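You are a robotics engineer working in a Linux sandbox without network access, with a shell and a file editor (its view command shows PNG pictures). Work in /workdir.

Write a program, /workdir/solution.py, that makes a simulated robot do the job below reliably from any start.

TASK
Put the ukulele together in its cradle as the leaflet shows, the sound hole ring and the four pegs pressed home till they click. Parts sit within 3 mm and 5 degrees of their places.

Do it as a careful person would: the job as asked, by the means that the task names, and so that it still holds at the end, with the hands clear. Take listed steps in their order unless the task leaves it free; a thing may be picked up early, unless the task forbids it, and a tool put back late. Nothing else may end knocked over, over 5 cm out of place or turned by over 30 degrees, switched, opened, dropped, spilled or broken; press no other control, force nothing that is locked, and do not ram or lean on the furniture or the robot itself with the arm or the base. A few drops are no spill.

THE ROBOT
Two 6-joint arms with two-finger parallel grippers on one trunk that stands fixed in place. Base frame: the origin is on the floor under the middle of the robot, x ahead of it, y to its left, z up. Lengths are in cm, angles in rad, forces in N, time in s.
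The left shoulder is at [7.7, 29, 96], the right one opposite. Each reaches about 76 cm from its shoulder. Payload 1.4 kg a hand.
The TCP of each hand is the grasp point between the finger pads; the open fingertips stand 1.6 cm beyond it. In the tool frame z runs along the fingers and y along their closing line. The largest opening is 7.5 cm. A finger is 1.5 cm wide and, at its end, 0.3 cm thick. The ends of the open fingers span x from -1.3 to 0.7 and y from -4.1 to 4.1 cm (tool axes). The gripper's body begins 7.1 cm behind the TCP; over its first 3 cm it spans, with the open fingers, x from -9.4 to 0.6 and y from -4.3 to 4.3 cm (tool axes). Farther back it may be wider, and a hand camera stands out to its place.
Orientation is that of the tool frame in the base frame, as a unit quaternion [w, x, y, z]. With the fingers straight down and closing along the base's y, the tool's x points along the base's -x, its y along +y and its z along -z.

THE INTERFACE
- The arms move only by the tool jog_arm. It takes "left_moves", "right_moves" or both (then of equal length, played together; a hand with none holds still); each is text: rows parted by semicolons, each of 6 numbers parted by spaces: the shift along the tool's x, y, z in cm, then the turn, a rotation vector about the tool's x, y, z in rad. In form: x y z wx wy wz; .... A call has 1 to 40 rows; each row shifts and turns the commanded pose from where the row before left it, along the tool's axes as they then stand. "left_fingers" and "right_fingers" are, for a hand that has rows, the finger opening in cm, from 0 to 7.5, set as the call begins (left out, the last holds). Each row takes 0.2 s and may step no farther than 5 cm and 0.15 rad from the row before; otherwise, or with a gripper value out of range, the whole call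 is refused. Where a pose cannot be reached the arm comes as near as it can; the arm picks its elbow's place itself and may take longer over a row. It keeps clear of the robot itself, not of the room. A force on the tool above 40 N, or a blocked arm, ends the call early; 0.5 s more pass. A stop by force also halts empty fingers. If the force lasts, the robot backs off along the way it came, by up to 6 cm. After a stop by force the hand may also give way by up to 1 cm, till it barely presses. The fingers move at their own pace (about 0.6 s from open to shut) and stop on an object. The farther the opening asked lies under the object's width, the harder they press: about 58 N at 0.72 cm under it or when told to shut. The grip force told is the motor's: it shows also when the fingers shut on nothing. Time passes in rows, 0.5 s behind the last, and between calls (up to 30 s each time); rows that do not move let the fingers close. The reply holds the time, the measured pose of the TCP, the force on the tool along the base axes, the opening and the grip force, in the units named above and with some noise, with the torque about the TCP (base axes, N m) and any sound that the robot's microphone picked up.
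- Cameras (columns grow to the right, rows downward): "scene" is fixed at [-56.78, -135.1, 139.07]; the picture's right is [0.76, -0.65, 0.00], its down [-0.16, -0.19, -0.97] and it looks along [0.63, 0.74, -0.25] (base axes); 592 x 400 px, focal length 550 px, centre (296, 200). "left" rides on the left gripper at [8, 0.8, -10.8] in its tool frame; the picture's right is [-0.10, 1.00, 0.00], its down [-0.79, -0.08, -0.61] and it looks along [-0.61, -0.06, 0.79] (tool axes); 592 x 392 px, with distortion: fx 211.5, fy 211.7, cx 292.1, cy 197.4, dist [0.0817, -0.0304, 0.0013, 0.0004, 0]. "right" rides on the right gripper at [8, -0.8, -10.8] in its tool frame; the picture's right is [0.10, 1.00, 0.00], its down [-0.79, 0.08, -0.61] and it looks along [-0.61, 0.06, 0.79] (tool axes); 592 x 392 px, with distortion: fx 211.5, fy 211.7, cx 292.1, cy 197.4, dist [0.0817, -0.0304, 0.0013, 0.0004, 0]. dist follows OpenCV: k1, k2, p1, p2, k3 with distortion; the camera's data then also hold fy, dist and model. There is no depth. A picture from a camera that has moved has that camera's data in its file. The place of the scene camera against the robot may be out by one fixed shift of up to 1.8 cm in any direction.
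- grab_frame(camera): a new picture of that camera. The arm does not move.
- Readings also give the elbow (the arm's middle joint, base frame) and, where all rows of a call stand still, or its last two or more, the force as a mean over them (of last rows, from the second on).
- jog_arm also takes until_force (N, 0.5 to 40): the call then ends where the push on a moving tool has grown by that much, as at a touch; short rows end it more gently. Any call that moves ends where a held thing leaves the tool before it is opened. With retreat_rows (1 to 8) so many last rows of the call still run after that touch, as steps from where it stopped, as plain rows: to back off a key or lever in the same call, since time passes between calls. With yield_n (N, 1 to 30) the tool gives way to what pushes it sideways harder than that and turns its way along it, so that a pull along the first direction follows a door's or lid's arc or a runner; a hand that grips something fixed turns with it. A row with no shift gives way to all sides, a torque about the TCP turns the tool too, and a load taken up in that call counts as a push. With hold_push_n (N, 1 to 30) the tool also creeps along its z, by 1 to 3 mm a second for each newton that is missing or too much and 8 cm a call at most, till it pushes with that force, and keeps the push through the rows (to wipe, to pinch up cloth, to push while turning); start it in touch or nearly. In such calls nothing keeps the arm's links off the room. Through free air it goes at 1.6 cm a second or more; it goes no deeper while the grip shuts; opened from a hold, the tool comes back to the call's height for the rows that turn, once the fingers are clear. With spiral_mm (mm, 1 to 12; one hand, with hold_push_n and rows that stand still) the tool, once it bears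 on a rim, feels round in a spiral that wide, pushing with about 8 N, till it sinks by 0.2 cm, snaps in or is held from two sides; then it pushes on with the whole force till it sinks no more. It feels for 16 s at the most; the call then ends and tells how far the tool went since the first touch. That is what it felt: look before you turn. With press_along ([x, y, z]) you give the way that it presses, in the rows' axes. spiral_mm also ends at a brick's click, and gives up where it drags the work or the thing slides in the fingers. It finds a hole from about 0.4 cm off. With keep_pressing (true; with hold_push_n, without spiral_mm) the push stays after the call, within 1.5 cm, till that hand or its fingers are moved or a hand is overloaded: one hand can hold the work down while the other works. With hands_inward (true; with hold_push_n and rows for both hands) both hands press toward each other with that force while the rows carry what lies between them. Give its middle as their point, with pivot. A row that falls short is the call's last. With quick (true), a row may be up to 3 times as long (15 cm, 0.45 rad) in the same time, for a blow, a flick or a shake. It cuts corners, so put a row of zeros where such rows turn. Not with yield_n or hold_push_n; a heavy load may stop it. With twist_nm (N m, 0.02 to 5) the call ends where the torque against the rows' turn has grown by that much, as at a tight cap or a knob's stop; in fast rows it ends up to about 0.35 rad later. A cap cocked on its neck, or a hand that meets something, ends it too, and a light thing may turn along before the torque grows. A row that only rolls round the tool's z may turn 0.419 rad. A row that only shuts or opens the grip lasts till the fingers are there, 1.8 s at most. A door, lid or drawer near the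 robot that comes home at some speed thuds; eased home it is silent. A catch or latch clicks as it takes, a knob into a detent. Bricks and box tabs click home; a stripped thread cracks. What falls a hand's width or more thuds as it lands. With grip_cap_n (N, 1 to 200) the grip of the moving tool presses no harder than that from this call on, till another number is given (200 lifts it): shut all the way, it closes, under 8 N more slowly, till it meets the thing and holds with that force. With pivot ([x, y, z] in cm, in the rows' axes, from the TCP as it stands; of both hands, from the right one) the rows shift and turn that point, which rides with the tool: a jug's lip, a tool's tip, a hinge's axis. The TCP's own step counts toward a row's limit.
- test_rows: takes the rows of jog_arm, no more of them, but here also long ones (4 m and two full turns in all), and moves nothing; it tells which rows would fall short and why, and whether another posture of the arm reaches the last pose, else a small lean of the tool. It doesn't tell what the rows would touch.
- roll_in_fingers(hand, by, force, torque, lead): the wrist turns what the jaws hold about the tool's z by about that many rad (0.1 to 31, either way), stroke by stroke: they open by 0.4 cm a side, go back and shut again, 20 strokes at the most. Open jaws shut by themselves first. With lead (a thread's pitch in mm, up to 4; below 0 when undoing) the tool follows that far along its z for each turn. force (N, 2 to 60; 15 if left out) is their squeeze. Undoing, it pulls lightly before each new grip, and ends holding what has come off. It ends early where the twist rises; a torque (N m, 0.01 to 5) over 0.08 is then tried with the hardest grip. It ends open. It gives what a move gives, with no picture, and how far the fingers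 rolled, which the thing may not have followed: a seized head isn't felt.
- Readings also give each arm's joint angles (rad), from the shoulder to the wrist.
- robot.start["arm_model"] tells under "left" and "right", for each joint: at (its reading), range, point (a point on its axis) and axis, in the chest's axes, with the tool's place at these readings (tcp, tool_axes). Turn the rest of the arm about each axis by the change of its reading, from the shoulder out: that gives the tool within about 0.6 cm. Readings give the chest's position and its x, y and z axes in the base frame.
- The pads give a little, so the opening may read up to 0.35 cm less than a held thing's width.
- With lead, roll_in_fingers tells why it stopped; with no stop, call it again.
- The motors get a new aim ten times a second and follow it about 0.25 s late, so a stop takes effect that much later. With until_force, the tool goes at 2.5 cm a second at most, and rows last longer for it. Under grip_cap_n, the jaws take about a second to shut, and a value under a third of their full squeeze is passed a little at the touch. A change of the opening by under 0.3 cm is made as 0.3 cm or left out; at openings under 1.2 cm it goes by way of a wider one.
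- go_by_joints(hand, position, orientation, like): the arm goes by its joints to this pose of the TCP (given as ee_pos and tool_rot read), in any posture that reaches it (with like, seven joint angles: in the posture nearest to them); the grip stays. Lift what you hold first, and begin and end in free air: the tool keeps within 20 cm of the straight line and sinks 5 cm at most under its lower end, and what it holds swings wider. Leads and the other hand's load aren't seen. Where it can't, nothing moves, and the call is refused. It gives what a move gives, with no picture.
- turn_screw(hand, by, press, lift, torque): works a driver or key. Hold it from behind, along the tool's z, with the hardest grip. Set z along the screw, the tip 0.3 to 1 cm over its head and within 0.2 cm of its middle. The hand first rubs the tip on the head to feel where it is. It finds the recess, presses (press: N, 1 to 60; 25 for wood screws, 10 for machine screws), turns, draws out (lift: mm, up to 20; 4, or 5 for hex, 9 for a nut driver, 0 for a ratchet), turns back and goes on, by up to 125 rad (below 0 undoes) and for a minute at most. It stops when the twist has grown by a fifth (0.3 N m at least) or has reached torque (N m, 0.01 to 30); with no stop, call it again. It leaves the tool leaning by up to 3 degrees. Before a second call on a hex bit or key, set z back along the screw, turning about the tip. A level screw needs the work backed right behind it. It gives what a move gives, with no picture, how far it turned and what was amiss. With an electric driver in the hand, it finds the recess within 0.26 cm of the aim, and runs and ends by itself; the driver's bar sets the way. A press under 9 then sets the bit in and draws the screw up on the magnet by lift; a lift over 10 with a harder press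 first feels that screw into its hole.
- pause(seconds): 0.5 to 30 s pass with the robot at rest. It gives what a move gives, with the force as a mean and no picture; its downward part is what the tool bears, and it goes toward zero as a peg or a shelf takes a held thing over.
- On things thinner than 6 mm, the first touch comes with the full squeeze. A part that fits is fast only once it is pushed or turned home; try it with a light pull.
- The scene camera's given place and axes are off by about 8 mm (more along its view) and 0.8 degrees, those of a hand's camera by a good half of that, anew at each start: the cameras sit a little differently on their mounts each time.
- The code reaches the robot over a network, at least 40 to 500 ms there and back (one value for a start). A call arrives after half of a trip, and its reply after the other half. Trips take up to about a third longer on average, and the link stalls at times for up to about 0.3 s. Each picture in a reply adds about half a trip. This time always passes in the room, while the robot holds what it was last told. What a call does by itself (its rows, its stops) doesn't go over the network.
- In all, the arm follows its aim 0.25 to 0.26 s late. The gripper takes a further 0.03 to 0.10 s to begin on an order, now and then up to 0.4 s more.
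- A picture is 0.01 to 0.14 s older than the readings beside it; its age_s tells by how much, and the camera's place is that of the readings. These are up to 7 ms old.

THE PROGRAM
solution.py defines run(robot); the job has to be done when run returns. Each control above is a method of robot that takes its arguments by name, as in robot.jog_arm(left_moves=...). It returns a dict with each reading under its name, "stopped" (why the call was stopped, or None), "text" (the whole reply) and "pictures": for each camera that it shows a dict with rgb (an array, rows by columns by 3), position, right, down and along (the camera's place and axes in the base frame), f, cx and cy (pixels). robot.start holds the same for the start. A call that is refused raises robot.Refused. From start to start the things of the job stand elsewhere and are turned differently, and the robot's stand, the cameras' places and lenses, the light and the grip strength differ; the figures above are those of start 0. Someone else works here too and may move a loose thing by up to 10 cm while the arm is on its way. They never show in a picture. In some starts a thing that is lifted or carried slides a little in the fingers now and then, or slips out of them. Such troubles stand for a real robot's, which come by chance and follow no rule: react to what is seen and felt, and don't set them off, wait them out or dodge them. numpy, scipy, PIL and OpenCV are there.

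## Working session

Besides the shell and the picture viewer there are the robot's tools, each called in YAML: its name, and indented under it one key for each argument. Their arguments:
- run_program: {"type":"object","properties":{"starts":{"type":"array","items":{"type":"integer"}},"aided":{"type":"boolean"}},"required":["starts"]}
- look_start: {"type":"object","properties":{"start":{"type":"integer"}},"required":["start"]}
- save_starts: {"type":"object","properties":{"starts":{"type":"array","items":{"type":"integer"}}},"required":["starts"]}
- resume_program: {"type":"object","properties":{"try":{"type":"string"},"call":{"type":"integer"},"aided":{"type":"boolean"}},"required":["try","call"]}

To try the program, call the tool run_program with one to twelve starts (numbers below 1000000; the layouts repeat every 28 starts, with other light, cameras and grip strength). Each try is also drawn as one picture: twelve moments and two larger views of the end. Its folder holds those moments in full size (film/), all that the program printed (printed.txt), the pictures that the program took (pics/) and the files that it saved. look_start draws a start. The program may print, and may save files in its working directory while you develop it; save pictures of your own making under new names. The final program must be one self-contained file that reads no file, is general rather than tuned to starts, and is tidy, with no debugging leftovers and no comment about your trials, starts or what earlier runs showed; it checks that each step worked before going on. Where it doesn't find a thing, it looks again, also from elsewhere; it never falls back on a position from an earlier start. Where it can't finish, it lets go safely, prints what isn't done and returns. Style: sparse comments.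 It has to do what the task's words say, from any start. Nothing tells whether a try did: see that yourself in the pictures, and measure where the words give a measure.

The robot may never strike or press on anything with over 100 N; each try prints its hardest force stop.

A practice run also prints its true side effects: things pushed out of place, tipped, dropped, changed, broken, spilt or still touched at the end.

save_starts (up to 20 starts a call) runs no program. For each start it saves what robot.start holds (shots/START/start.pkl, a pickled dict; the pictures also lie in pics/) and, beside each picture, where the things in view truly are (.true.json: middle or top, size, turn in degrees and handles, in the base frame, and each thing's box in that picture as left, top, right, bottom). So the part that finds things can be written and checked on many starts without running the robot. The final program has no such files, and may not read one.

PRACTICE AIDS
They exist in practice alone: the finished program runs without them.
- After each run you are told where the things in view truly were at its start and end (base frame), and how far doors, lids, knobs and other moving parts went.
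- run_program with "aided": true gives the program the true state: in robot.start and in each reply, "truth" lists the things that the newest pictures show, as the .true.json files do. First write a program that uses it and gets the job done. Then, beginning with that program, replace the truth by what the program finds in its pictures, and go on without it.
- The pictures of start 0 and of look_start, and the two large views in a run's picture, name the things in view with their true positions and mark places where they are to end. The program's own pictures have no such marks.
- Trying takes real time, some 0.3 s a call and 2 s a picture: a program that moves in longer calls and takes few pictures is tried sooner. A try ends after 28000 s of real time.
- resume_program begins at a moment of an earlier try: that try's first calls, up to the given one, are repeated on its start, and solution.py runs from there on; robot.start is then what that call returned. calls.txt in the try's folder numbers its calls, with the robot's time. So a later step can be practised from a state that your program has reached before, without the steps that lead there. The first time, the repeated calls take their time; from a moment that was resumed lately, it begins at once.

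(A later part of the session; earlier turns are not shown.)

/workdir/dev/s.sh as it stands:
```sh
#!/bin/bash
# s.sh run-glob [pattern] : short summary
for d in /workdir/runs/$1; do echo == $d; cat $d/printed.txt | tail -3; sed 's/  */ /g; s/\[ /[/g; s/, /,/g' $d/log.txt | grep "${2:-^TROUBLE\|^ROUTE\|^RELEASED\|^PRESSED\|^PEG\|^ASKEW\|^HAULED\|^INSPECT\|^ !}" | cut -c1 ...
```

```bash
cd /workdir/dev; cat src/d_arm.py; export PYTHONPATH=.:$PYTHONPATH; python build.py run_a.py; python -m pyflakes ../solution.py 2>&1 | head
```

```text
# ---------------------------------------------------------------- arms

LINKS, ELBOW_SET, TOOL = np.array([26.39, 25.22, 7.38]), .2407, np.array([4.4, 0, 16.63])
LIMITS = np.array([(-2.583, 1.17), (-1.535, 2.059), (ELBOW_SET, 3.054), (-1.535, 1.535), (.035, 3.106), (-2.059, 2.059)])
STIFFNESS = np.array([8000, 8000, 8000, 1000, 1000, 1000])  # N cm per rad
FRICTION = np.array([5.5, 12, 4.5, 4, 4.5, 5]) / 1000  # rad by which a joint trails its command
PLAY = np.array([1.2, 1.5, 2, 4.5, 4.5, 3]) / 1000
SWIVEL, BACKLASH = np.eye(6)[0], .0027
SIDES = dict(left=1, right=-1)


class Trouble(Exception):
    """A step went wrong; the job looks anew and tries again."""


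def shoulder(side):
    return np.array([6, 30 * side, 95.98])


def forward(side, q):
    swivel, pitch = rot(-side * q[0] * Z), np.cumsum(q[1:4]) - (0, ELBOW_SET, 0)
    wrist = shoulder(side) + swivel @ (2 + LINKS @ np.sin(pitch), 0, LINKS @ np.cos(pitch))
    R = swivel @ rot(pitch[2] * Y) @ rot(-side * (q[4] - np.pi / 2) * X) @ rot(-side * q[5] * Z)
    return pose(wrist + R @ TOOL, R)


def backward(side, T):
    """Joint angles for one or many tool poses; the elbow is straight where a pose is too far."""
    R = T[..., :3, :3]
    x, y, z = np.moveaxis(T[..., :3, 3] - R @ TOOL - shoulder(side), -1, 0)
    swivel = np.arctan2(y, x)
    c, s = np.cos(swivel)[..., None], np.sin(swivel)[..., None]
    out, across = c * R[..., 0, :] + s * R[..., 1, :], c * R[..., 1, :] - s * R[..., 0, :]
    pitch = (np.arctan2(out[..., 2], R[..., 2, 2]) + np.pi / 2) % (2 * np.pi) - np.pi / 2
    r, z = np.hypot(x, y) - 2 - LINKS[2] * np.sin(pitch), z - LINKS[2] * np.cos(pitch)
    a, b = LINKS[:2]
    bend = np.arccos(np.clip((r * r + z * z - a * a - b * b) / (2 * a * b), -1, 1))
    lift = np.arctan2(r, z) - np.arctan2(b * np.sin(bend), a + b * np.cos(bend))
    return np.stack([-side * swivel, lift, bend + ELBOW_SET, pitch - lift - bend - ELBOW_SET,
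                     np.pi / 2 + side * np.arcsin(np.clip(across[..., 2], -1, 1)),
                     -side * np.arctan2(across[..., 0], across[..., 1])], -1)


def leeway(q):
    """How far, in rad, the nearest joint is from its limit; the elbow has to stay a little bent."""
    return np.minimum(q - LIMITS[:, 0] - (0, 0, .2, 0, 0, 0), LIMITS[:, 1] - q).min(-1)


def jacobian(function, x):
    T = function(x)
    return np.array([gap(T, function(x + 1e-5 * e)) for e in np.eye(len(x))]).T / 1e-5


def leaning(heading, lean):
    """The tool's turn with the camera behind the fingers, which lean forward from straight down."""
    return rot(heading * Z) @ rot(-lean * Y) @ np.diag([-1., 1, -1])


def camera_pose(picture):
    axes = Rotation.from_matrix(np.array([picture['right'], picture['down'], picture['along']]).T)
    return pose(picture['position'], axes.as_matrix())


def eased(count):
    return (1 - np.cos(np.arange(1, count + 1) * np.pi / count)) / 2


class Arm:
    """One arm. Its true pose is the read one plus errors that are learnt from every picture:
    the base's place, joint offsets, the tool's seat, the swivel's backlash and the joints' momentary play.

    `aim` holds the joint angles that the present command would give in free air;
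    `exit`, while the hand is at work, the shift that takes it clear.
    """

    def __init__(self, robot, name):
        self.robot, self.name, self.side = robot, name, SIDES[name]
        self.errors = np.r_[-59, -13, -74.9, np.zeros(19)]
        self.cov = np.diag(np.r_[10, 10, .6, .02, .02, .02, .07, .05, .05, [.1] * 3, [.008] * 3, .001, PLAY] ** 2)
        self.swivel = self.slack = 0
        self.read(robot.start)
        self.aim, self.lead, self.held, self.heard = self.q, np.zeros(6), None, ''
        self.exit, self.mismatches, self.partner = None, 0, None
        self.mount = inv(forward(self.side, self.q - BACKLASH * self.slack * SWIVEL)) @ camera_pose(robot.start['pictures'][name])

    def read(self, reply):
        self.opening = reply[self.name + '_opening']
        self.force = reply[self.name + '_finger_force'] #DEV
        q = np.delete(reply[self.name + '_joint angles'], 2)
        J = jacobian(lambda q: pose(forward(self.side, q)[:3, 3]), q)[:3]
        q += J.T @ np.linalg.solve(J @ J.T + 200 * np.eye(3), reply[self.name + '_ee_pos'] - forward(self.side, q)[:3, 3])
        self.slack = np.clip(self.slack - (q[0] - self.swivel) / max(BACKLASH + self.errors[15], .0005), -1, 1)
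        self.swivel, self.q = q[0], q + BACKLASH * self.slack * SWIVEL

    def offsets(self, errors):
        return errors[3:9] + errors[15] * self.slack * SWIVEL + errors[16:]

    def pose_at(self, q, errors=None):
        e = self.errors if errors is None else errors
        return moved(forward(self.side, q + self.offsets(e)) @ step(e[9:15]), e[:3])

    @property
    def T(self):
        return self.pose_at(self.q)

    def joints(self, T):
        T = T @ inv(step(self.errors[9:15]))
        T[..., :3, 3] -= self.errors[:3]
        q = backward(self.side, T)
        return np.where(q[..., 2:3] > ELBOW_SET, q - self.offsets(self.errors), q)

    def doubt(self):
        H = jacobian(lambda e: self.pose_at(self.q, e), self.errors)
        return H, H @ self.cov @ H.T

    def learn(self, T, cov):
        self.errors[16:] = 0
        H, before = self.doubt()
        before = before + spread(.003, .01)
        for _ in range(4):
            self.errors = self.errors + self.cov @ H.T @ np.linalg.solve(before, gap(self.T, T))
        after = self.cov - self.cov @ H.T @ np.linalg.solve(before + cov + spread(.05, .1), H @ self.cov)
        self.cov[:16, :16] = after[:16, :16]

    def rebased(self, M):
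        """The errors for a world frame whose points are M times the present ones."""
        errors, place = self.errors.copy(), shoulder(self.side) + self.errors[:3]
        errors[:3] += apply(M, place) - place
        errors[3] -= self.side * rotvec(M[:3, :3])[2]
        return errors

    def unlearn(self):
        self.cov[:4, :4] += np.diag([1.2, 1.2, .1, .025]) ** 2

    def steps(self, a, b):
        """Tool poses from joint angles a to b, each within one row of the last."""
        d = gap(forward(self.side, a), forward(self.side, b))
        if norm(d[:3]) < 4.5 and norm(d[3:]) < .14:
            return [forward(self.side, b)]
        return self.steps(a, (a + b) / 2) + self.steps((a + b) / 2, b)

    def send(self, commands, opening, rest):
        commands = np.clip(commands, LIMITS[:, 0] + .005, LIMITS[:, 1] - .005)
        poses = [forward(self.side, commands[0])] + [T for a, b in zip(commands, commands[1:]) for T in self.steps(a, b)]
        rows = [gap(A, B) for A, B in zip(poses, poses[1:])] + [np.zeros(6)] * rest
        fingers = {} if opening is None else {self.name + '_fingers': float(np.clip(opening, 0, 7.5))}
        for k in range(0, len(rows), 40):
            text = ';'.join(' '.join('%.5f' % n for n in row) for row in rows[k:k + 40])
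            reply = self.robot.jog_arm(**{self.name + '_moves': text}, **fingers)
            self.read(reply)
            self.heard += reply['text'].lower()
            [log('    !', l) for l in reply['text'].split('\n') if not l.strip().startswith(('left_', 'right_', 'time_s', 'chest', 'left joints allow', 'right joints allow', 'stops so far', 'head pan', 'truth'))] #DEV
            if reply['stopped'] or 'as far as the arm can' in reply['text']:
                for arm in (self, self.partner) if reply['stopped'] else (self,):
                    arm.read(reply)
                    arm.aim, arm.lead = arm.q, np.zeros(6)
                if "robot's body" in reply['text']:
                    self.exit = np.array([4, 2 * self.side, 1.])
                raise Trouble('the %s arm was stopped: %s' % (self.name, reply['stopped'] or 'out of reach'))

    def drive(self, path, opening=None, rest=1, loaded=False):
        """Follows joint angles, leading each joint by its friction."""
        start, commands = self.q, [self.aim + self.lead]
        for q in path:
            self.lead = np.clip(self.lead + 3 * (q - self.aim), -FRICTION, FRICTION)
            self.aim = q
            commands.append(q + self.lead)
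        self.send(commands, opening, rest)
        if not loaded:
            moved = ((self.q - start) * np.sign(self.lead) > .002) & (abs(self.lead) > .9 * FRICTION)
            self.lead = np.where(moved, self.lead, np.clip(self.lead + self.aim - self.q, -FRICTION, FRICTION))
            self.aim = self.q

    def swing(self, q, opening=None):
        d = gap(self.T, self.pose_at(q))
        count = 2 + int(max(norm(d[:3]) / 2.5, norm(d[3:]) / .085, abs(q - self.q).max() / .085))
        self.drive(self.aim + eased(count)[:, None] * (q - self.aim), opening, rest=2)

    def line(self, T, pace=1., opening=None, loaded=False):
        start = self.pose_at(self.aim)
        d = gap(start, T)
        count = 1 + int(max(norm(d[:3]) / pace, norm(d[3:]) / (.05 * pace)))
        path = self.joints(np.array([start @ step(share * d) for share in eased(count)]))
        if leeway(path[-1]) < -.15:
            raise Trouble('a pose is out of reach of the %s arm' % self.name)
        self.drive(path, opening, loaded=loaded)

    def retreat(self, T, pace=1., opening=None):
        """Goes to a pose, or as much nearer to the shoulder as the reach demands."""
        inward = unit((shoulder(self.side) + self.errors[:3] - T[:3, 3]) * (1, 1, 0))
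        options = np.array([moved(T, d * inward) for d in (0, .5, 1, 1.5, 2, 3, 4)])
        self.line(options[np.minimum(leeway(self.joints(options)), -.1).argmax()], pace, opening)

    def follow(self, poses, opening=None, rest=1):
        """Moves as from the first pose through the others, and keeps whatever load the tool bears."""
        q = self.joints(np.array(poses))
        self.drive(self.aim + q[1:] - q[0], opening, rest, loaded=True)

    def miss(self, T, points, way):
        """How far points of the tool are from where pose T wants them; less counts along the way."""
        off = apply(self.T, points) - apply(T, points)
        return max(norm(off - .7 * np.outer(off @ way, way)).max(), 4 * norm(gap(T, self.T)[3:]))

    def settle(self, T, points, way, tolerance, tries=8):
        for k in range(tries):
            log('  settle', k, self.miss(T, points, way)) #DEV
            if self.miss(T, points, way) < tolerance * (1 + k / tries):
                return
            self.line(T)

    def grip(self, opening):
        self.drive([], opening, rest=2, loaded=True)

    def short_of(self, T, points, way):
        return np.mean((apply(T, points) - apply(self.T, points)) @ way)

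    def advance(self, T, points, way, beyond=0., stride=.25, patience=.9, most=9.):
        """Goes along the way to pose T in small steps, steering sideways.

        Ends `beyond` past T, or where the tool has stood still while its command went on by `patience`, or trails
        it by `most`. Returns whether the tool was held back.
        """
        mark = commanded = self.short_of(T, points, way)
        stalled = 0
        while True:
            left = self.short_of(T, points, way)
            log('  adv', left, stalled, left - commanded, (apply(self.T, points) - apply(moved(T, -left * way), points)).mean(0), apply(self.T, points).mean(0), gap(T, self.T)[3:] / DEG, truth(self.held)) #DEV
            if left < mark - .12:
                mark, stalled = left, 0
            held_back = stalled > patience or left - commanded > most
            if left < .04 - beyond or held_back:
                return held_back
            onward = min(stride, max(left + beyond, .15))
            stalled, commanded = stalled + onward, commanded - onward
            here, ahead = self.joints(np.array([moved(T, -d * way) for d in (left, left - onward)]))
            self.drive([self.aim + ahead - here + .8 * (here - self.q)], loaded=True)

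    def bend(self, point, way, also=0 * Z):
        """How the soft joints bend under 1 N along the way (and `also`) at a point of the tool, and how far that gives."""
        J = jacobian(lambda q: pose(apply(self.pose_at(q), point)), self.q)[:3]
        return J.T @ (way + also) / STIFFNESS, way @ J @ (J.T @ way / STIFFNESS)

    def sag(self, point, way):
        return np.divide(*self.bend(point, way))

    def bear(self, point, depth):
        """Leaves a point of the tool no load but a downward one, which would sink it so deep in free air."""
        self.drive([self.q + depth * self.sag(point, -Z)], loaded=True)

    def wipe(self, T, point, way, depth, most, steer, until):
        """Slides a point of the tool along the way to pose T, bearing on whatever is below. Returns whether it was caught."""
        line = lambda left: self.joints(moved(T, -left * way - self.short_of(T, point, Z) * Z))
        left, lag, lowest = self.short_of(T, point, way), 0, np.inf
        offset = self.q - line(left)
        while left > .04 and lag < most and not until():
            offset, height = offset + steer * (line(left) - self.q), apply(self.T, point)[2]
            lowest = min(lowest, height)
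            load = lag * self.sag(point, way) + (depth + min(height - lowest, .2)) * self.sag(point, -Z)
            self.drive([line(left - .15) + offset + load], loaded=True)
            before, left = left, self.short_of(T, point, way)
            lag = max(lag + .15 - before + left, 0)
            log('  wip', left, lag, apply(self.T, point) - apply(moved(T, -left * way), point), apply(self.T, point), gap(T, self.T)[3:] / DEG, truth(self.held)) #DEV
        return lag > .45

    def pushes(self, T, point, way, stride, sway=0., rise=0., swivels=False):
        """Pushes a point of the tool along the way toward pose T; yields after each step the force and the distance left.

        What the tool falls short of each step turns into force. The soft joints are commanded ahead by what
        that force bends them, so the push stays straight. `sway` rocks the tool about the point when it sticks,
        `rise` is the share of the force that is added upward, and a tool that `swivels` turns along with what it holds.
        """
        line = lambda left, tilt=0 * Z: moved(T, -left * way) @ turned_about(point, rot(T[:3, :3].T @ tilt))
        left, force = self.short_of(T, point[None], way), 0
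        offset, side = self.q - self.joints(line(left)), unit(np.cross(way, (1, 1, 0)))
        while True:
            bend, give = self.bend(point, way, rise * Z)
            tilts = [sway * rot(a * way) @ side for a in np.arange(9) * np.pi / 4 if sway and force > 1] + [0 * Z]
            self.drive(self.joints(np.array([line(left - stride, tilt) for tilt in tilts])) + offset + force * bend, loaded=True)
            before, left = left, self.short_of(T, point[None], way)
            force = max(force + (stride - before + left) / give, 0)
            if swivels:
                T = T @ turned_about(point, rot(.7 * T[2, :3] * (T[2, :3] @ gap(T, self.T)[3:])))
            log('  press', self.name[0], force, left, apply(self.T, point) - apply(line(left), point), T[:3, :3] @ gap(T, self.T)[3:] / DEG, truth(self.held)) #DEV
            yield force, left

    def press(self, T, point, way, limit, beyond=.3, stride=.4, sway=0.):
        """Pushes till the point is `beyond` pose T, meets `limit` N or clicks."""
        self.heard = ''
        for force, left in self.pushes(T, point, way, stride, sway):
            if force > limit or left < -beyond or self.clicked():
                return

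    def clicked(self):
        return 'snap' in self.heard or 'click' in self.heard

    def relax(self):
        while abs(self.aim - self.q).max() > .04:
            self.drive(np.linspace(self.aim, self.q, 4)[1:], loaded=True)
        self.drive([self.q])
TRUTH = {} #DEV
def truth(part): #DEV
    t = sorted([t for t in TRUTH.get('now', []) if part and t['name'].endswith(part.name)], key=lambda t: -(t['centre'][2] > 78) * 100 - abs(t['centre'][0] - next((n['centre'][0] for n in TRUTH['now'] if n['name'].endswith('neck')), 0)) if part.name == 'peg' else -t['centre'][2])[:1] + [t for t in TRUTH.get('now', []) if t['name'].endswith(TRUTH.get('also', ('?',)))] #DEV
    return ' '.join('T%s y%s t%s' % (t['centre'], t['yaw'], t['tilt']) for t in t) #DEV
python3.13: No module named pyflakes
```

run_program:
  starts: [46,42]
  aided: true

```text
start 46: the program ran to its end; ended at 1011 s after 602 calls; force stops 0; side effects: none; picture: runs/046_start46/film.png
truly, at the start (base frame, cm): ukulele neck middle [46.5, -24.2, 77.2], turned -90.0 degrees; ukulele fretboard middle [45.0, 20.0, 76.0], turned -90.0 degrees; ebony string nut middle [59.5, 28.5, 76.2], turned -90.0 degrees; ukulele bridge middle [39.6, 12.2, 75.0], turned -178.0 degrees; sound hole ring middle [52.0, 34.5, 75.3], turned -165.0 degrees; friction peg middle [56.3, -40.0, 76.5], turned 0.0 degrees; friction peg middle [60.5, -40.0, 76.5], turned 0.0 degrees; friction peg middle [64.7, -40.0, 76.5], turned 0.0 degrees; friction peg middle [68.9, -40.0, 76.5], turned 0.0 degrees
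truly, at the end (base frame, cm): ukulele neck middle [42.9, -19.2, 78.7], turned -96.0 degrees; ukulele fretboard middle [43.6, -12.3, 80.8], turned -96.0 degrees; ebony string nut middle [42.5, -23.0, 80.8], turned -96.0 degrees; ukulele bridge middle [46.1, 12.0, 81.0], turned -96.0 degrees; bridge saddle middle [75.8, 23.4, 74.5], turned 56.0 degrees; sound hole ring middle [45.2, 3.3, 80.3], turned 68.0 degrees; friction peg middle [33.8, -40.0, 76.5], turned -5.0 degrees; friction peg middle [38.0, -40.5, 76.5], turned -5.0 degrees; friction peg middle [42.1, -40.9, 76.5], turned -5.0 degrees; friction peg middle [46.3, -41.4, 76.5], turned -5.0 degrees; yellow patch plug middle [65.5, -50.2, 74.7], turned -90.0 degrees; yellow patch plug middle [65.5, -54.4, 74.7], turned -90.0 degrees; yellow pedal lead middle [76.4, -52.3, 74.3]; ukulele kit leaflet middle [87.8, -15.1, 87.3], turned -94.0 degrees; green patch plug middle [65.5, -58.6, 74.7], turned -90.0 degrees; green pedal lead middle [76.4, -60.7, 74.3]
Checking the work so far, since the saddle cannot be taken

start 42: the program ran to its end; ended at 2745 s after 1640 calls; force stops 0; side effects: none; picture: runs/046_start42/film.png
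truly, at the start (base frame, cm): ukulele neck middle [51.5, -14.2, 77.2], turned -90.0 degrees; ukulele fretboard middle [50.0, 30.0, 76.0], turned -90.0 degrees; ebony string nut middle [64.5, 38.5, 76.2], turned -90.0 degrees; ukulele bridge middle [44.0, 12.5, 74.5], turned 177.0 degrees; bridge saddle middle [73.1, 42.5, 75.4], turned 59.0 degrees; sound hole ring middle [57.0, 38.5, 75.4], turned -90.0 degrees; friction peg middle [61.3, -30.0, 76.5], turned 0.0 degrees; friction peg middle [65.5, -30.0, 76.5], turned 0.0 degrees; friction peg middle [69.7, -30.0, 76.5], turned 0.0 degrees; friction peg middle [73.9, -30.0, 76.5], turned 0.0 degrees
truly, at the end (base frame, cm): ukulele neck middle [68.6, -10.7, 78.7], turned -90.0 degrees; ukulele fretboard middle [68.7, -3.8, 80.8], turned -90.0 degrees; ebony string nut middle [68.6, -14.6, 80.8], turned -90.0 degrees; ukulele bridge middle [68.7, 20.7, 81.0], turned -90.0 degrees; bridge saddle middle [68.8, 20.2, 81.4], turned 90.0 degrees; sound hole ring middle [68.7, 12.0, 80.3], turned -123.0 degrees; friction peg middle [67.0, -17.5, 79.6], turned -90.0 degrees; friction peg middle [67.0, -21.7, 79.6], turned -90.0 degrees; friction peg middle [70.3, -19.6, 79.6], turned 90.0 degrees; friction peg middle [70.3, -23.8, 79.6], turned 90.0 degrees
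The ukulele is put together.
```

```bash
cd /workdir/dev; ./s.sh '046_start*' 'TROUBLE\|ROUTE\|RELEASED\|PRESSED\|PEG\|SQUEEZE\|HAUL\|^ *!\|^insert\|FOUND\|CHECKPOINT' 190
```

```text
== /workdir/runs/046_start42
The ukulele is put together.
FOUND neck True [-16.44 -32.09 2.31]
FOUND fretboard True [-17.96 12.02 1.08]
FOUND ring True [-11.02 20.46 0.56]
FOUND bridge True [-23.91 -5.47 -0.44]
FOUND peg True [-2.47 -47.96 1.60]
FOUND peg True [1.75 -47.97 1.60]
FOUND peg True [5.98 -47.99 1.61]
FOUND peg True [-6.72 -47.94 1.60]
FOUND nut True [-3.49 20.49 1.30]
FOUND saddle True [5.24 24.46 0.56]
CHECKPOINT 1 done 0 call 24 pics 9 t 107
ROUTE bridge 4.69 left lean/tilt [-7.50 0.00] [0.00 -0.21 1.75] [-23.97 -5.47 -0.39] [-18.98 -7.00 0.00]
HAUL left -13.94 4.64 [-4.60 20.50 0.25] 45.00
HAUL right -19.50 5.79 [-1.50 -27.00 2.60] 45.00
HAULED [17.08 2.88] 5.19 [-49.89 -20.21 -75.25] T[50.8,16.6,78.0] y-95.0 t0 T[31.6,-14.0,77.2] y-95.0 t0
HAULED [17.08 2.88] 5.19 [-45.90 -20.23 -74.95] T[50.8,16.6,78.0] y-95.0 t0 T[31.6,-14.0,77.2] y-95.0 t0
HAUL spare (np.float64(-14.0),np.float64(-19.5)) 0.10
CHECKPOINT 2 done 0 call 138 pics 18 t 423
CHECKPOINT 3 done 0 call 138 pics 18 t 423
ROUTE neck 0.19 left lean/tilt [-15.00 0.00] [0.00 -1.57 0.40] [-16.43 -32.23 2.34] True
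insert neck 0 False 4.20 [0.39 -0.40 0.00] T[48.8,-9.7,83.3] y-95.0 t3 T[48.8,-9.7,83.3] y-95.0 t3
insert neck 1 False 4.43 [-0.33 -0.31 -0.00] T[48.0,-9.5,83.9] y-96.0 t3 T[48.0,-9.5,83.9] y-96.0 t3
insert neck 2 True -0.19 [-0.28 -0.04 0.00] T[48.2,-9.3,78.7] y-95.0 t1 T[48.2,-9.3,78.7] y-95.0 t1
RELEASED neck True T[48.2,-9.3,78.7] y-96.0 t0 T[48.2,-9.3,78.7] y-96.0 t0
CHECKPOINT 4 done 1 call 288 pics 26 t 743
ROUTE fretboard 0.67 left lean/tilt [-22.50 0.00] [0.00 -9.70 1.76] [-18.07 12.01 1.10] True
insert fretboard 0 False 0.37 [0.24 0.64 0.00] T[49.1,-1.9,81.3] y-97.0 t1 T[48.2,-9.4,78.7] y-96.0 t0
insert fretboard 1 False 0.68 [-0.71 0.13 0.00] T[47.8,-2.1,81.5] y-94.0 t2 T[48.2,-9.4,78.7] y-96.0 t0
TROUBLE fill a pose is out of reach of the left arm
ROUTE fretboard 0.17 right lean/tilt [-22.50 0.00] [0.00 -7.80 1.76] [-10.80 -16.25 0.35] True
 ! stopped in row 5 (right hand): the held thing left the tool; the commanded pose is now the measured one
TROUBLE fill the right arm was stopped: stopped in row 5 (right hand): the held thing left the tool; the commanded pose is now the measured one
ROUTE fretboard 0.27 right lean/tilt [-7.50 0.00] [0.00 -10.18 1.71] [-10.78 -16.38 0.33] True
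TROUBLE fill the fretboard is not where it was
ROUTE fretboard 0.87 right lean/tilt [-15.00 0.00] [0.00 -12.74 1.74] [-10.10 -10.05 0.35] True
insert fretboard 0 True 0.23 [-0.01 0.02 0.00] T[48.8,-2.6,81.0] y-95.0 t1 T[48.2,-9.4,78.7] y-96.0 t0
RELEASED fretboard False T[49.3,-2.4,81.2] y-95.0 t12 T[48.2,-9.4,78.7] y-96.0 t0
ROUTE fretboard 0.58 right lean/tilt [-30.00 0.00] [0.00 -10.39 1.74] [0.21 -19.00 6.28] True
insert fretboard 0 False 0.42 [-0.17 -0.47 -0.00] T[48.7,-3.2,81.4] y-95.0 t1 T[48.2,-9.4,78.7] y-95.0 t0
insert fretboard 1 False 0.22 [-0.05 0.24 0.00] T[48.9,-2.5,81.0] y-96.0 t1 T[48.2,-9.3,78.7] y-95.0 t0
insert fretboard 2 True -0.09 [-0.07 0.23 -0.00] T[48.9,-2.5,80.8] y-96.0 t0 T[48.2,-9.4,78.7] y-96.0 t0
RELEASED fretboard False T[48.9,-2.5,80.8] y-95.0 t0 T[48.2,-9.4,78.7] y-95.0 t0
CHECKPOINT 5 done 2 call 675 pics 61 t 1477
ROUTE nut 1.05 left lean/tilt [-45.00 0.00] [-0.66 0.00 2.31] [-3.39 20.55 1.26] True
insert nut 0 True 0.21 [0.17 -0.04 -0.00] T[47.9,-13.2,81.0] y-95.0 t1 T[48.3,-9.3,78.7] y-95.0 t0
RELEASED nut False T[47.9,-13.4,80.7] y-95.0 t0 T[48.3,-9.5,78.7] y-95.0 t0
CHECKPOINT 6 done 3 call 761 pics 70 t 1669
ROUTE ring 0.00 left lean/tilt [0.00 0.00] [0.00 0.19 1.22] [-11.05 20.49 0.54] True
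insert ring 0 False 0.57 [0.03 -0.08 0.00] T[50.4,13.2,80.9] y-126.0 t2 T[48.3,-9.5,78.7] y-95.0 t0
insert ring 1 True 0.59 [-0.03 0.02 0.00] T[50.4,13.3,80.9] y-128.0 t3 T[48.3,-9.5,78.7] y-95.0 t0
RELEASED ring False T[50.4,13.2,80.4] y-128.0 t0 T[48.3,-9.5,78.7] y-95.0 t0
PRESSED ring [0.12 -0.04 0.12] T[50.4,13.2,80.4] y-128.0 t0 T[48.3,-9.5,78.7] y-95.0 t0
 ! heard: snap
RELEASED ring True T[50.4,13.2,80.3] y-128.0 t0 T[48.3,-9.5,78.7] y-95.0 t0
CHECKPOINT 7 done 4 call 976 pics 78 t 2273
ROUTE bridge 0.00 left lean/tilt [0.00 0.00] [-0.13 0.00 1.68] [-19.16 -7.25 0.48] True
insert bridge 0 True -0.16 [-0.05 0.07 -0.00] T[51.2,21.9,81.0] y-95.0 t2 T[48.3,-9.5,78.7] y-95.0 t0
RELEASED bridge False T[51.3,21.9,81.0] y-95.0 t0 T[48.3,-9.5,78.7] y-95.0 t0
CHECKPOINT 8 done 5 call 1034 pics 85 t 2403
ROUTE saddle 0.07 left lean/tilt [-15.00 0.00] [0.25 0.00 2.28] [5.10 24.54 0.61] True
insert saddle 0 True 0.08 [0.23 0.02 -0.00] T[51.4,21.3,81.5] y86.0 t1 T[48.3,-9.4,78.7] y-95.0 t0
RELEASED saddle False T[51.4,21.3,81.4] y85.0 t0 T[48.3,-9.4,78.7] y-95.0 t0
CHECKPOINT 9 done 6 call 1099 pics 92 t 2540
ROUTE peg 0.07 right lean/tilt [-15.00 0.00] [-6.61 0.00 1.30] [-6.72 -47.94 1.60] True
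insert peg 0 0 2.96 0.09 [0.00 -0.03 -0.00] [-2.96 0.10 0.00 1.94] T[43.9,-15.9,79.6] y-96.0 t89 T[48.9,-9.5,78.7] y-94.0 t0
RELEASED peg False T[43.9,-15.9,79.3] y-96.0 t95 T[48.9,-9.5,78.7] y-94.0 t0
SQUEEZE 0.37 right [-1.00 -22.50 0.00] 6.70
SQUEEZE at [-3.08 0.05 -0.24 5.44] T[43.9,-15.9,79.3] y-96.0 t95 T[48.9,-9.5,78.7] y-94.0 t0
 ! heard: snap
PEG True T[46.7,-16.2,79.6] y-94.0 t90 T[48.9,-9.5,78.7] y-94.0 t0
RELEASED peg True T[46.7,-16.2,79.6] y-94.0 t89 T[48.9,-9.5,78.7] y-94.0 t0
CHECKPOINT 10 done 7 call 1172 pics 101 t 2727
ROUTE peg 0.00 right lean/tilt [0.00 0.00] [-6.43 0.00 1.20] [-2.35 -48.01 1.61] True
insert peg 0 0 2.89 0.29 [-0.00 0.03 -0.10] [-2.88 0.07 0.08 2.90] T[44.0,-20.2,79.6] y-94.0 t88 T[49.1,-9.5,78.7] y-94.0 t0
RELEASED peg False T[43.9,-20.3,79.3] y-94.0 t95 T[49.1,-9.5,78.7] y-94.0 t0
SQUEEZE 0.35 right [-1.00 -15.00 0.00] 6.70
SQUEEZE at [-2.96 0.09 -0.33 5.56] T[43.9,-20.3,79.3] y-94.0 t95 T[49.1,-9.5,78.7] y-94.0 t0
 ! heard: snap
PEG True T[46.3,-20.4,79.4] y-94.0 t91 T[48.8,-9.5,78.6] y-95.0 t1
RELEASED peg True T[46.3,-20.4,79.5] y-94.0 t90 T[48.8,-9.5,78.7] y-95.0 t0
CHECKPOINT 11 done 8 call 1248 pics 110 t 2901
ROUTE peg 0.07 right lean/tilt [-15.00 0.00] [-5.99 0.00 1.30] [1.85 -47.94 1.62] True
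insert peg 0 0 2.95 0.09 [0.00 0.00 0.03] [-2.94 -0.09 0.13 2.18] T[51.9,-18.8,79.6] y85.0 t90 T[48.4,-9.5,78.7] y-96.0 t0
RELEASED peg False T[52.0,-18.9,79.3] y85.0 t95 T[48.4,-9.5,78.7] y-96.0 t0
SQUEEZE 0.47 right [1.00 -22.50 0.00] 6.70
SQUEEZE at [-2.99 0.12 -0.12 5.88] T[52.0,-18.9,79.3] y85.0 t95 T[48.4,-9.5,78.7] y-96.0 t0
 ! heard: snap
PEG True T[45.9,-20.4,79.6] y-95.0 t89 T[48.5,-9.5,78.7] y-95.0 t1
RELEASED peg True T[45.9,-20.4,79.6] y-95.0 t90 T[48.5,-9.6,78.7] y-95.0 t0
CHECKPOINT 12 done 9 call 1331 pics 119 t 3077
ROUTE peg 0.07 right lean/tilt [-15.00 0.00] [-5.99 0.00 1.30] [6.07 -47.96 1.63] True
insert peg 0 0 3.00 0.18 [-0.00 -0.04 -0.03] [-3.00 -0.01 0.13 2.67] T[51.4,-23.1,79.7] y85.0 t88 T[48.3,-9.6,78.7] y-96.0 t0
RELEASED peg False T[51.5,-23.1,79.3] y84.0 t96 T[48.3,-9.6,78.7] y-96.0 t0
SQUEEZE 1.02 right [-1.00 22.50 0.30] 6.70
SQUEEZE at [-3.10 -0.05 -0.17 6.79] T[51.5,-23.1,79.3] y84.0 t96 T[48.3,-9.6,78.7] y-96.0 t0
 ! heard: snap
PEG True T[45.5,-20.5,79.4] y-96.0 t90 T[48.3,-9.7,78.7] y-96.0 t1
RELEASED peg True T[45.5,-20.5,79.6] y-96.0 t90 T[48.3,-9.7,78.7] y-96.0 t0
CHECKPOINT 13 done 10 call 1403 pics 128 t 3269
CHECKPOINT 14 done 10 call 1428 pics 131 t 3320
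CHECKPOINT 15 done 9 call 1445 pics 139 t 3361
PRESSED nut [0.18 -0.12 -0.65] T[48.5,-13.7,80.4] y-95.0 t18 T[48.5,-9.7,78.3] y-95.0 t1
RELEASED nut False T[48.5,-13.6,80.8] y-95.0 t0 T[48.4,-9.7,78.7] y-95.0 t0
RELEASED nut False T[48.0,-13.6,80.8] y-96.0 t0 T[48.3,-9.8,78.7] y-96.0 t0
CHECKPOINT 16 done 10 call 1491 pics 145 t 3465
CHECKPOINT 17 done 10 call 1493 pics 146 t 3471
CHECKPOINT 18 done 10 call 1511 pics 154 t 3513
HAUL left 15.22 4.39 [-3.50 20.50 0.25] 45.00
HAUL right 21.20 3.39 [-2.00 -45.62 0.25] 45.00
HAULED [-0.70 1.99] 0.14 [-66.64 -16.36 -74.72] T[68.8,15.5,78.0] y-90.0 t0 T[68.6,-10.7,78.7] y-90.0 t0
HAULED [-0.70 1.99] 0.14 [-67.96 -16.22 -74.65] T[68.8,15.5,78.0] y-90.0 t0 T[68.6,-10.7,78.7] y-90.0 t0
CHECKPOINT 19 done 10 call 1637 pics 161 t 3862
CHECKPOINT 20 done 10 call 1640 pics 161 t 3867
== /workdir/runs/046_start46
Checking the work so far, since the saddle cannot be taken
FOUND neck True [-16.44 -32.13 2.31]
FOUND fretboard True [-18.00 11.92 1.05]
FOUND ring True [-11.04 26.42 0.41]
FOUND bridge True [-23.17 3.78 -0.83]
FOUND peg True [1.76 -47.95 1.61]
FOUND peg True [6.00 -47.99 1.62]
FOUND peg True [-2.47 -47.92 1.61]
FOUND peg True [-6.74 -48.00 1.59]
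FOUND nut True [-3.45 20.46 1.30]
FOUND saddle True [15.04 -41.43 -0.77]
CHECKPOINT 1 done 0 call 18 pics 7 t 86
TROUBLE bring_near the bridge cannot be taken
ROUTE bridge 2.58 left lean/tilt [-7.50 0.00] [-0.21 0.00 1.75] [-23.45 4.08 0.27] [-16.99 -3.99 0.00]
HAUL left -13.94 4.84 [2.80 20.50 0.25] 45.00
HAUL right -20.00 5.20 [1.50 -27.00 2.60] 40.00
HAULED [17.16 2.81] 6.31 [-49.50 -11.35 -74.73] T[45.7,6.9,78.0] y-96.0 t0 T[25.7,-23.3,77.2] y-96.0 t0
HAULED [17.16 2.81] 6.31 [-42.26 -11.35 -74.58] T[45.7,6.9,78.0] y-96.0 t0 T[25.7,-23.3,77.2] y-96.0 t0
HAUL spare (np.float64(-14.0),np.float64(-20.0)) 0.17
CHECKPOINT 2 done 0 call 146 pics 17 t 387
CHECKPOINT 3 done 0 call 150 pics 18 t 399
ROUTE neck 0.80 left lean/tilt [-30.00 0.00] [0.00 -1.43 0.40] [-16.46 -32.19 2.34] True
insert neck 0 True 0.11 [0.10 -0.19 -0.00] T[42.9,-19.3,78.9] y-96.0 t0 T[42.9,-19.3,78.9] y-96.0 t0
RELEASED neck True T[43.0,-19.3,78.7] y-96.0 t0 T[43.0,-19.3,78.7] y-96.0 t0
CHECKPOINT 4 done 1 call 226 pics 24 t 553
ROUTE fretboard 0.48 left lean/tilt [-37.50 0.00] [0.00 -6.97 1.70] [-18.01 11.93 1.10] True
insert fretboard 0 True 0.15 [0.14 0.26 0.00] T[43.7,-12.4,80.8] y-96.0 t0 T[43.0,-19.2,78.7] y-96.0 t0
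RELEASED fretboard False T[43.7,-12.4,80.8] y-96.0 t0 T[43.0,-19.2,78.7] y-96.0 t0
CHECKPOINT 5 done 2 call 286 pics 31 t 668
ROUTE nut 2.63 left lean/tilt [0.00 0.00] [-0.04 0.00 2.33] [-3.43 20.47 1.30] [-15.00 -10.00 0.00]
ROUTE nut 0.00 right lean/tilt [0.00 0.00] [-0.04 0.00 2.33] [-15.08 -10.01 0.55] True
insert nut 0 True -0.01 [0.09 -0.04 -0.00] T[42.6,-23.0,80.9] y-96.0 t0 T[42.9,-19.2,78.7] y-96.0 t0
RELEASED nut False T[42.4,-23.0,80.8] y-96.0 t0 T[42.8,-19.2,78.7] y-96.0 t0
CHECKPOINT 6 done 3 call 415 pics 45 t 920
ROUTE ring 0.03 left lean/tilt [7.50 0.00] [0.05 0.00 1.29] [-8.10 28.00 0.10] True
TROUBLE fill the ring lies otherwise than planned
ROUTE ring 0.03 left lean/tilt [7.50 0.00] [0.05 -0.01 1.29] [-8.04 28.12 -0.34] True
insert ring 0 True 0.22 [-0.11 0.01 0.00] T[45.2,3.3,80.6] y68.0 t0 T[42.9,-19.2,78.7] y-96.0 t0
RELEASED ring False T[45.2,3.3,80.4] y67.0 t0 T[42.9,-19.2,78.7] y-96.0 t0
PRESSED ring [0.03 -0.01 0.19] T[45.3,3.3,80.4] y67.0 t0 T[42.9,-19.2,78.7] y-96.0 t0
 ! heard: snap
RELEASED ring True T[45.2,3.3,80.3] y68.0 t0 T[42.9,-19.2,78.7] y-96.0 t0
CHECKPOINT 7 done 4 call 513 pics 53 t 1099
ROUTE bridge 0.02 left lean/tilt [-7.50 0.00] [-0.21 0.00 1.75] [-16.96 -3.98 0.50] True
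insert bridge 0 True -0.02 [0.00 0.10 -0.00] T[46.1,12.0,81.0] y-96.0 t2 T[42.9,-19.2,78.7] y-96.0 t0
RELEASED bridge False T[46.1,12.0,81.0] y-96.0 t0 T[42.9,-19.2,78.7] y-96.0 t0
CHECKPOINT 8 done 5 call 565 pics 60 t 1188
TROUBLE fill the saddle cannot be taken
TROUBLE fill the saddle cannot be taken
TROUBLE fill the saddle cannot be taken
TROUBLE fill the saddle cannot be taken
CHECKPOINT 9 done 5 call 582 pics 64 t 1214
CHECKPOINT 10 done 5 call 595 pics 70 t 1241
TROUBLE fill the saddle cannot be taken
TROUBLE fill the saddle cannot be taken
```

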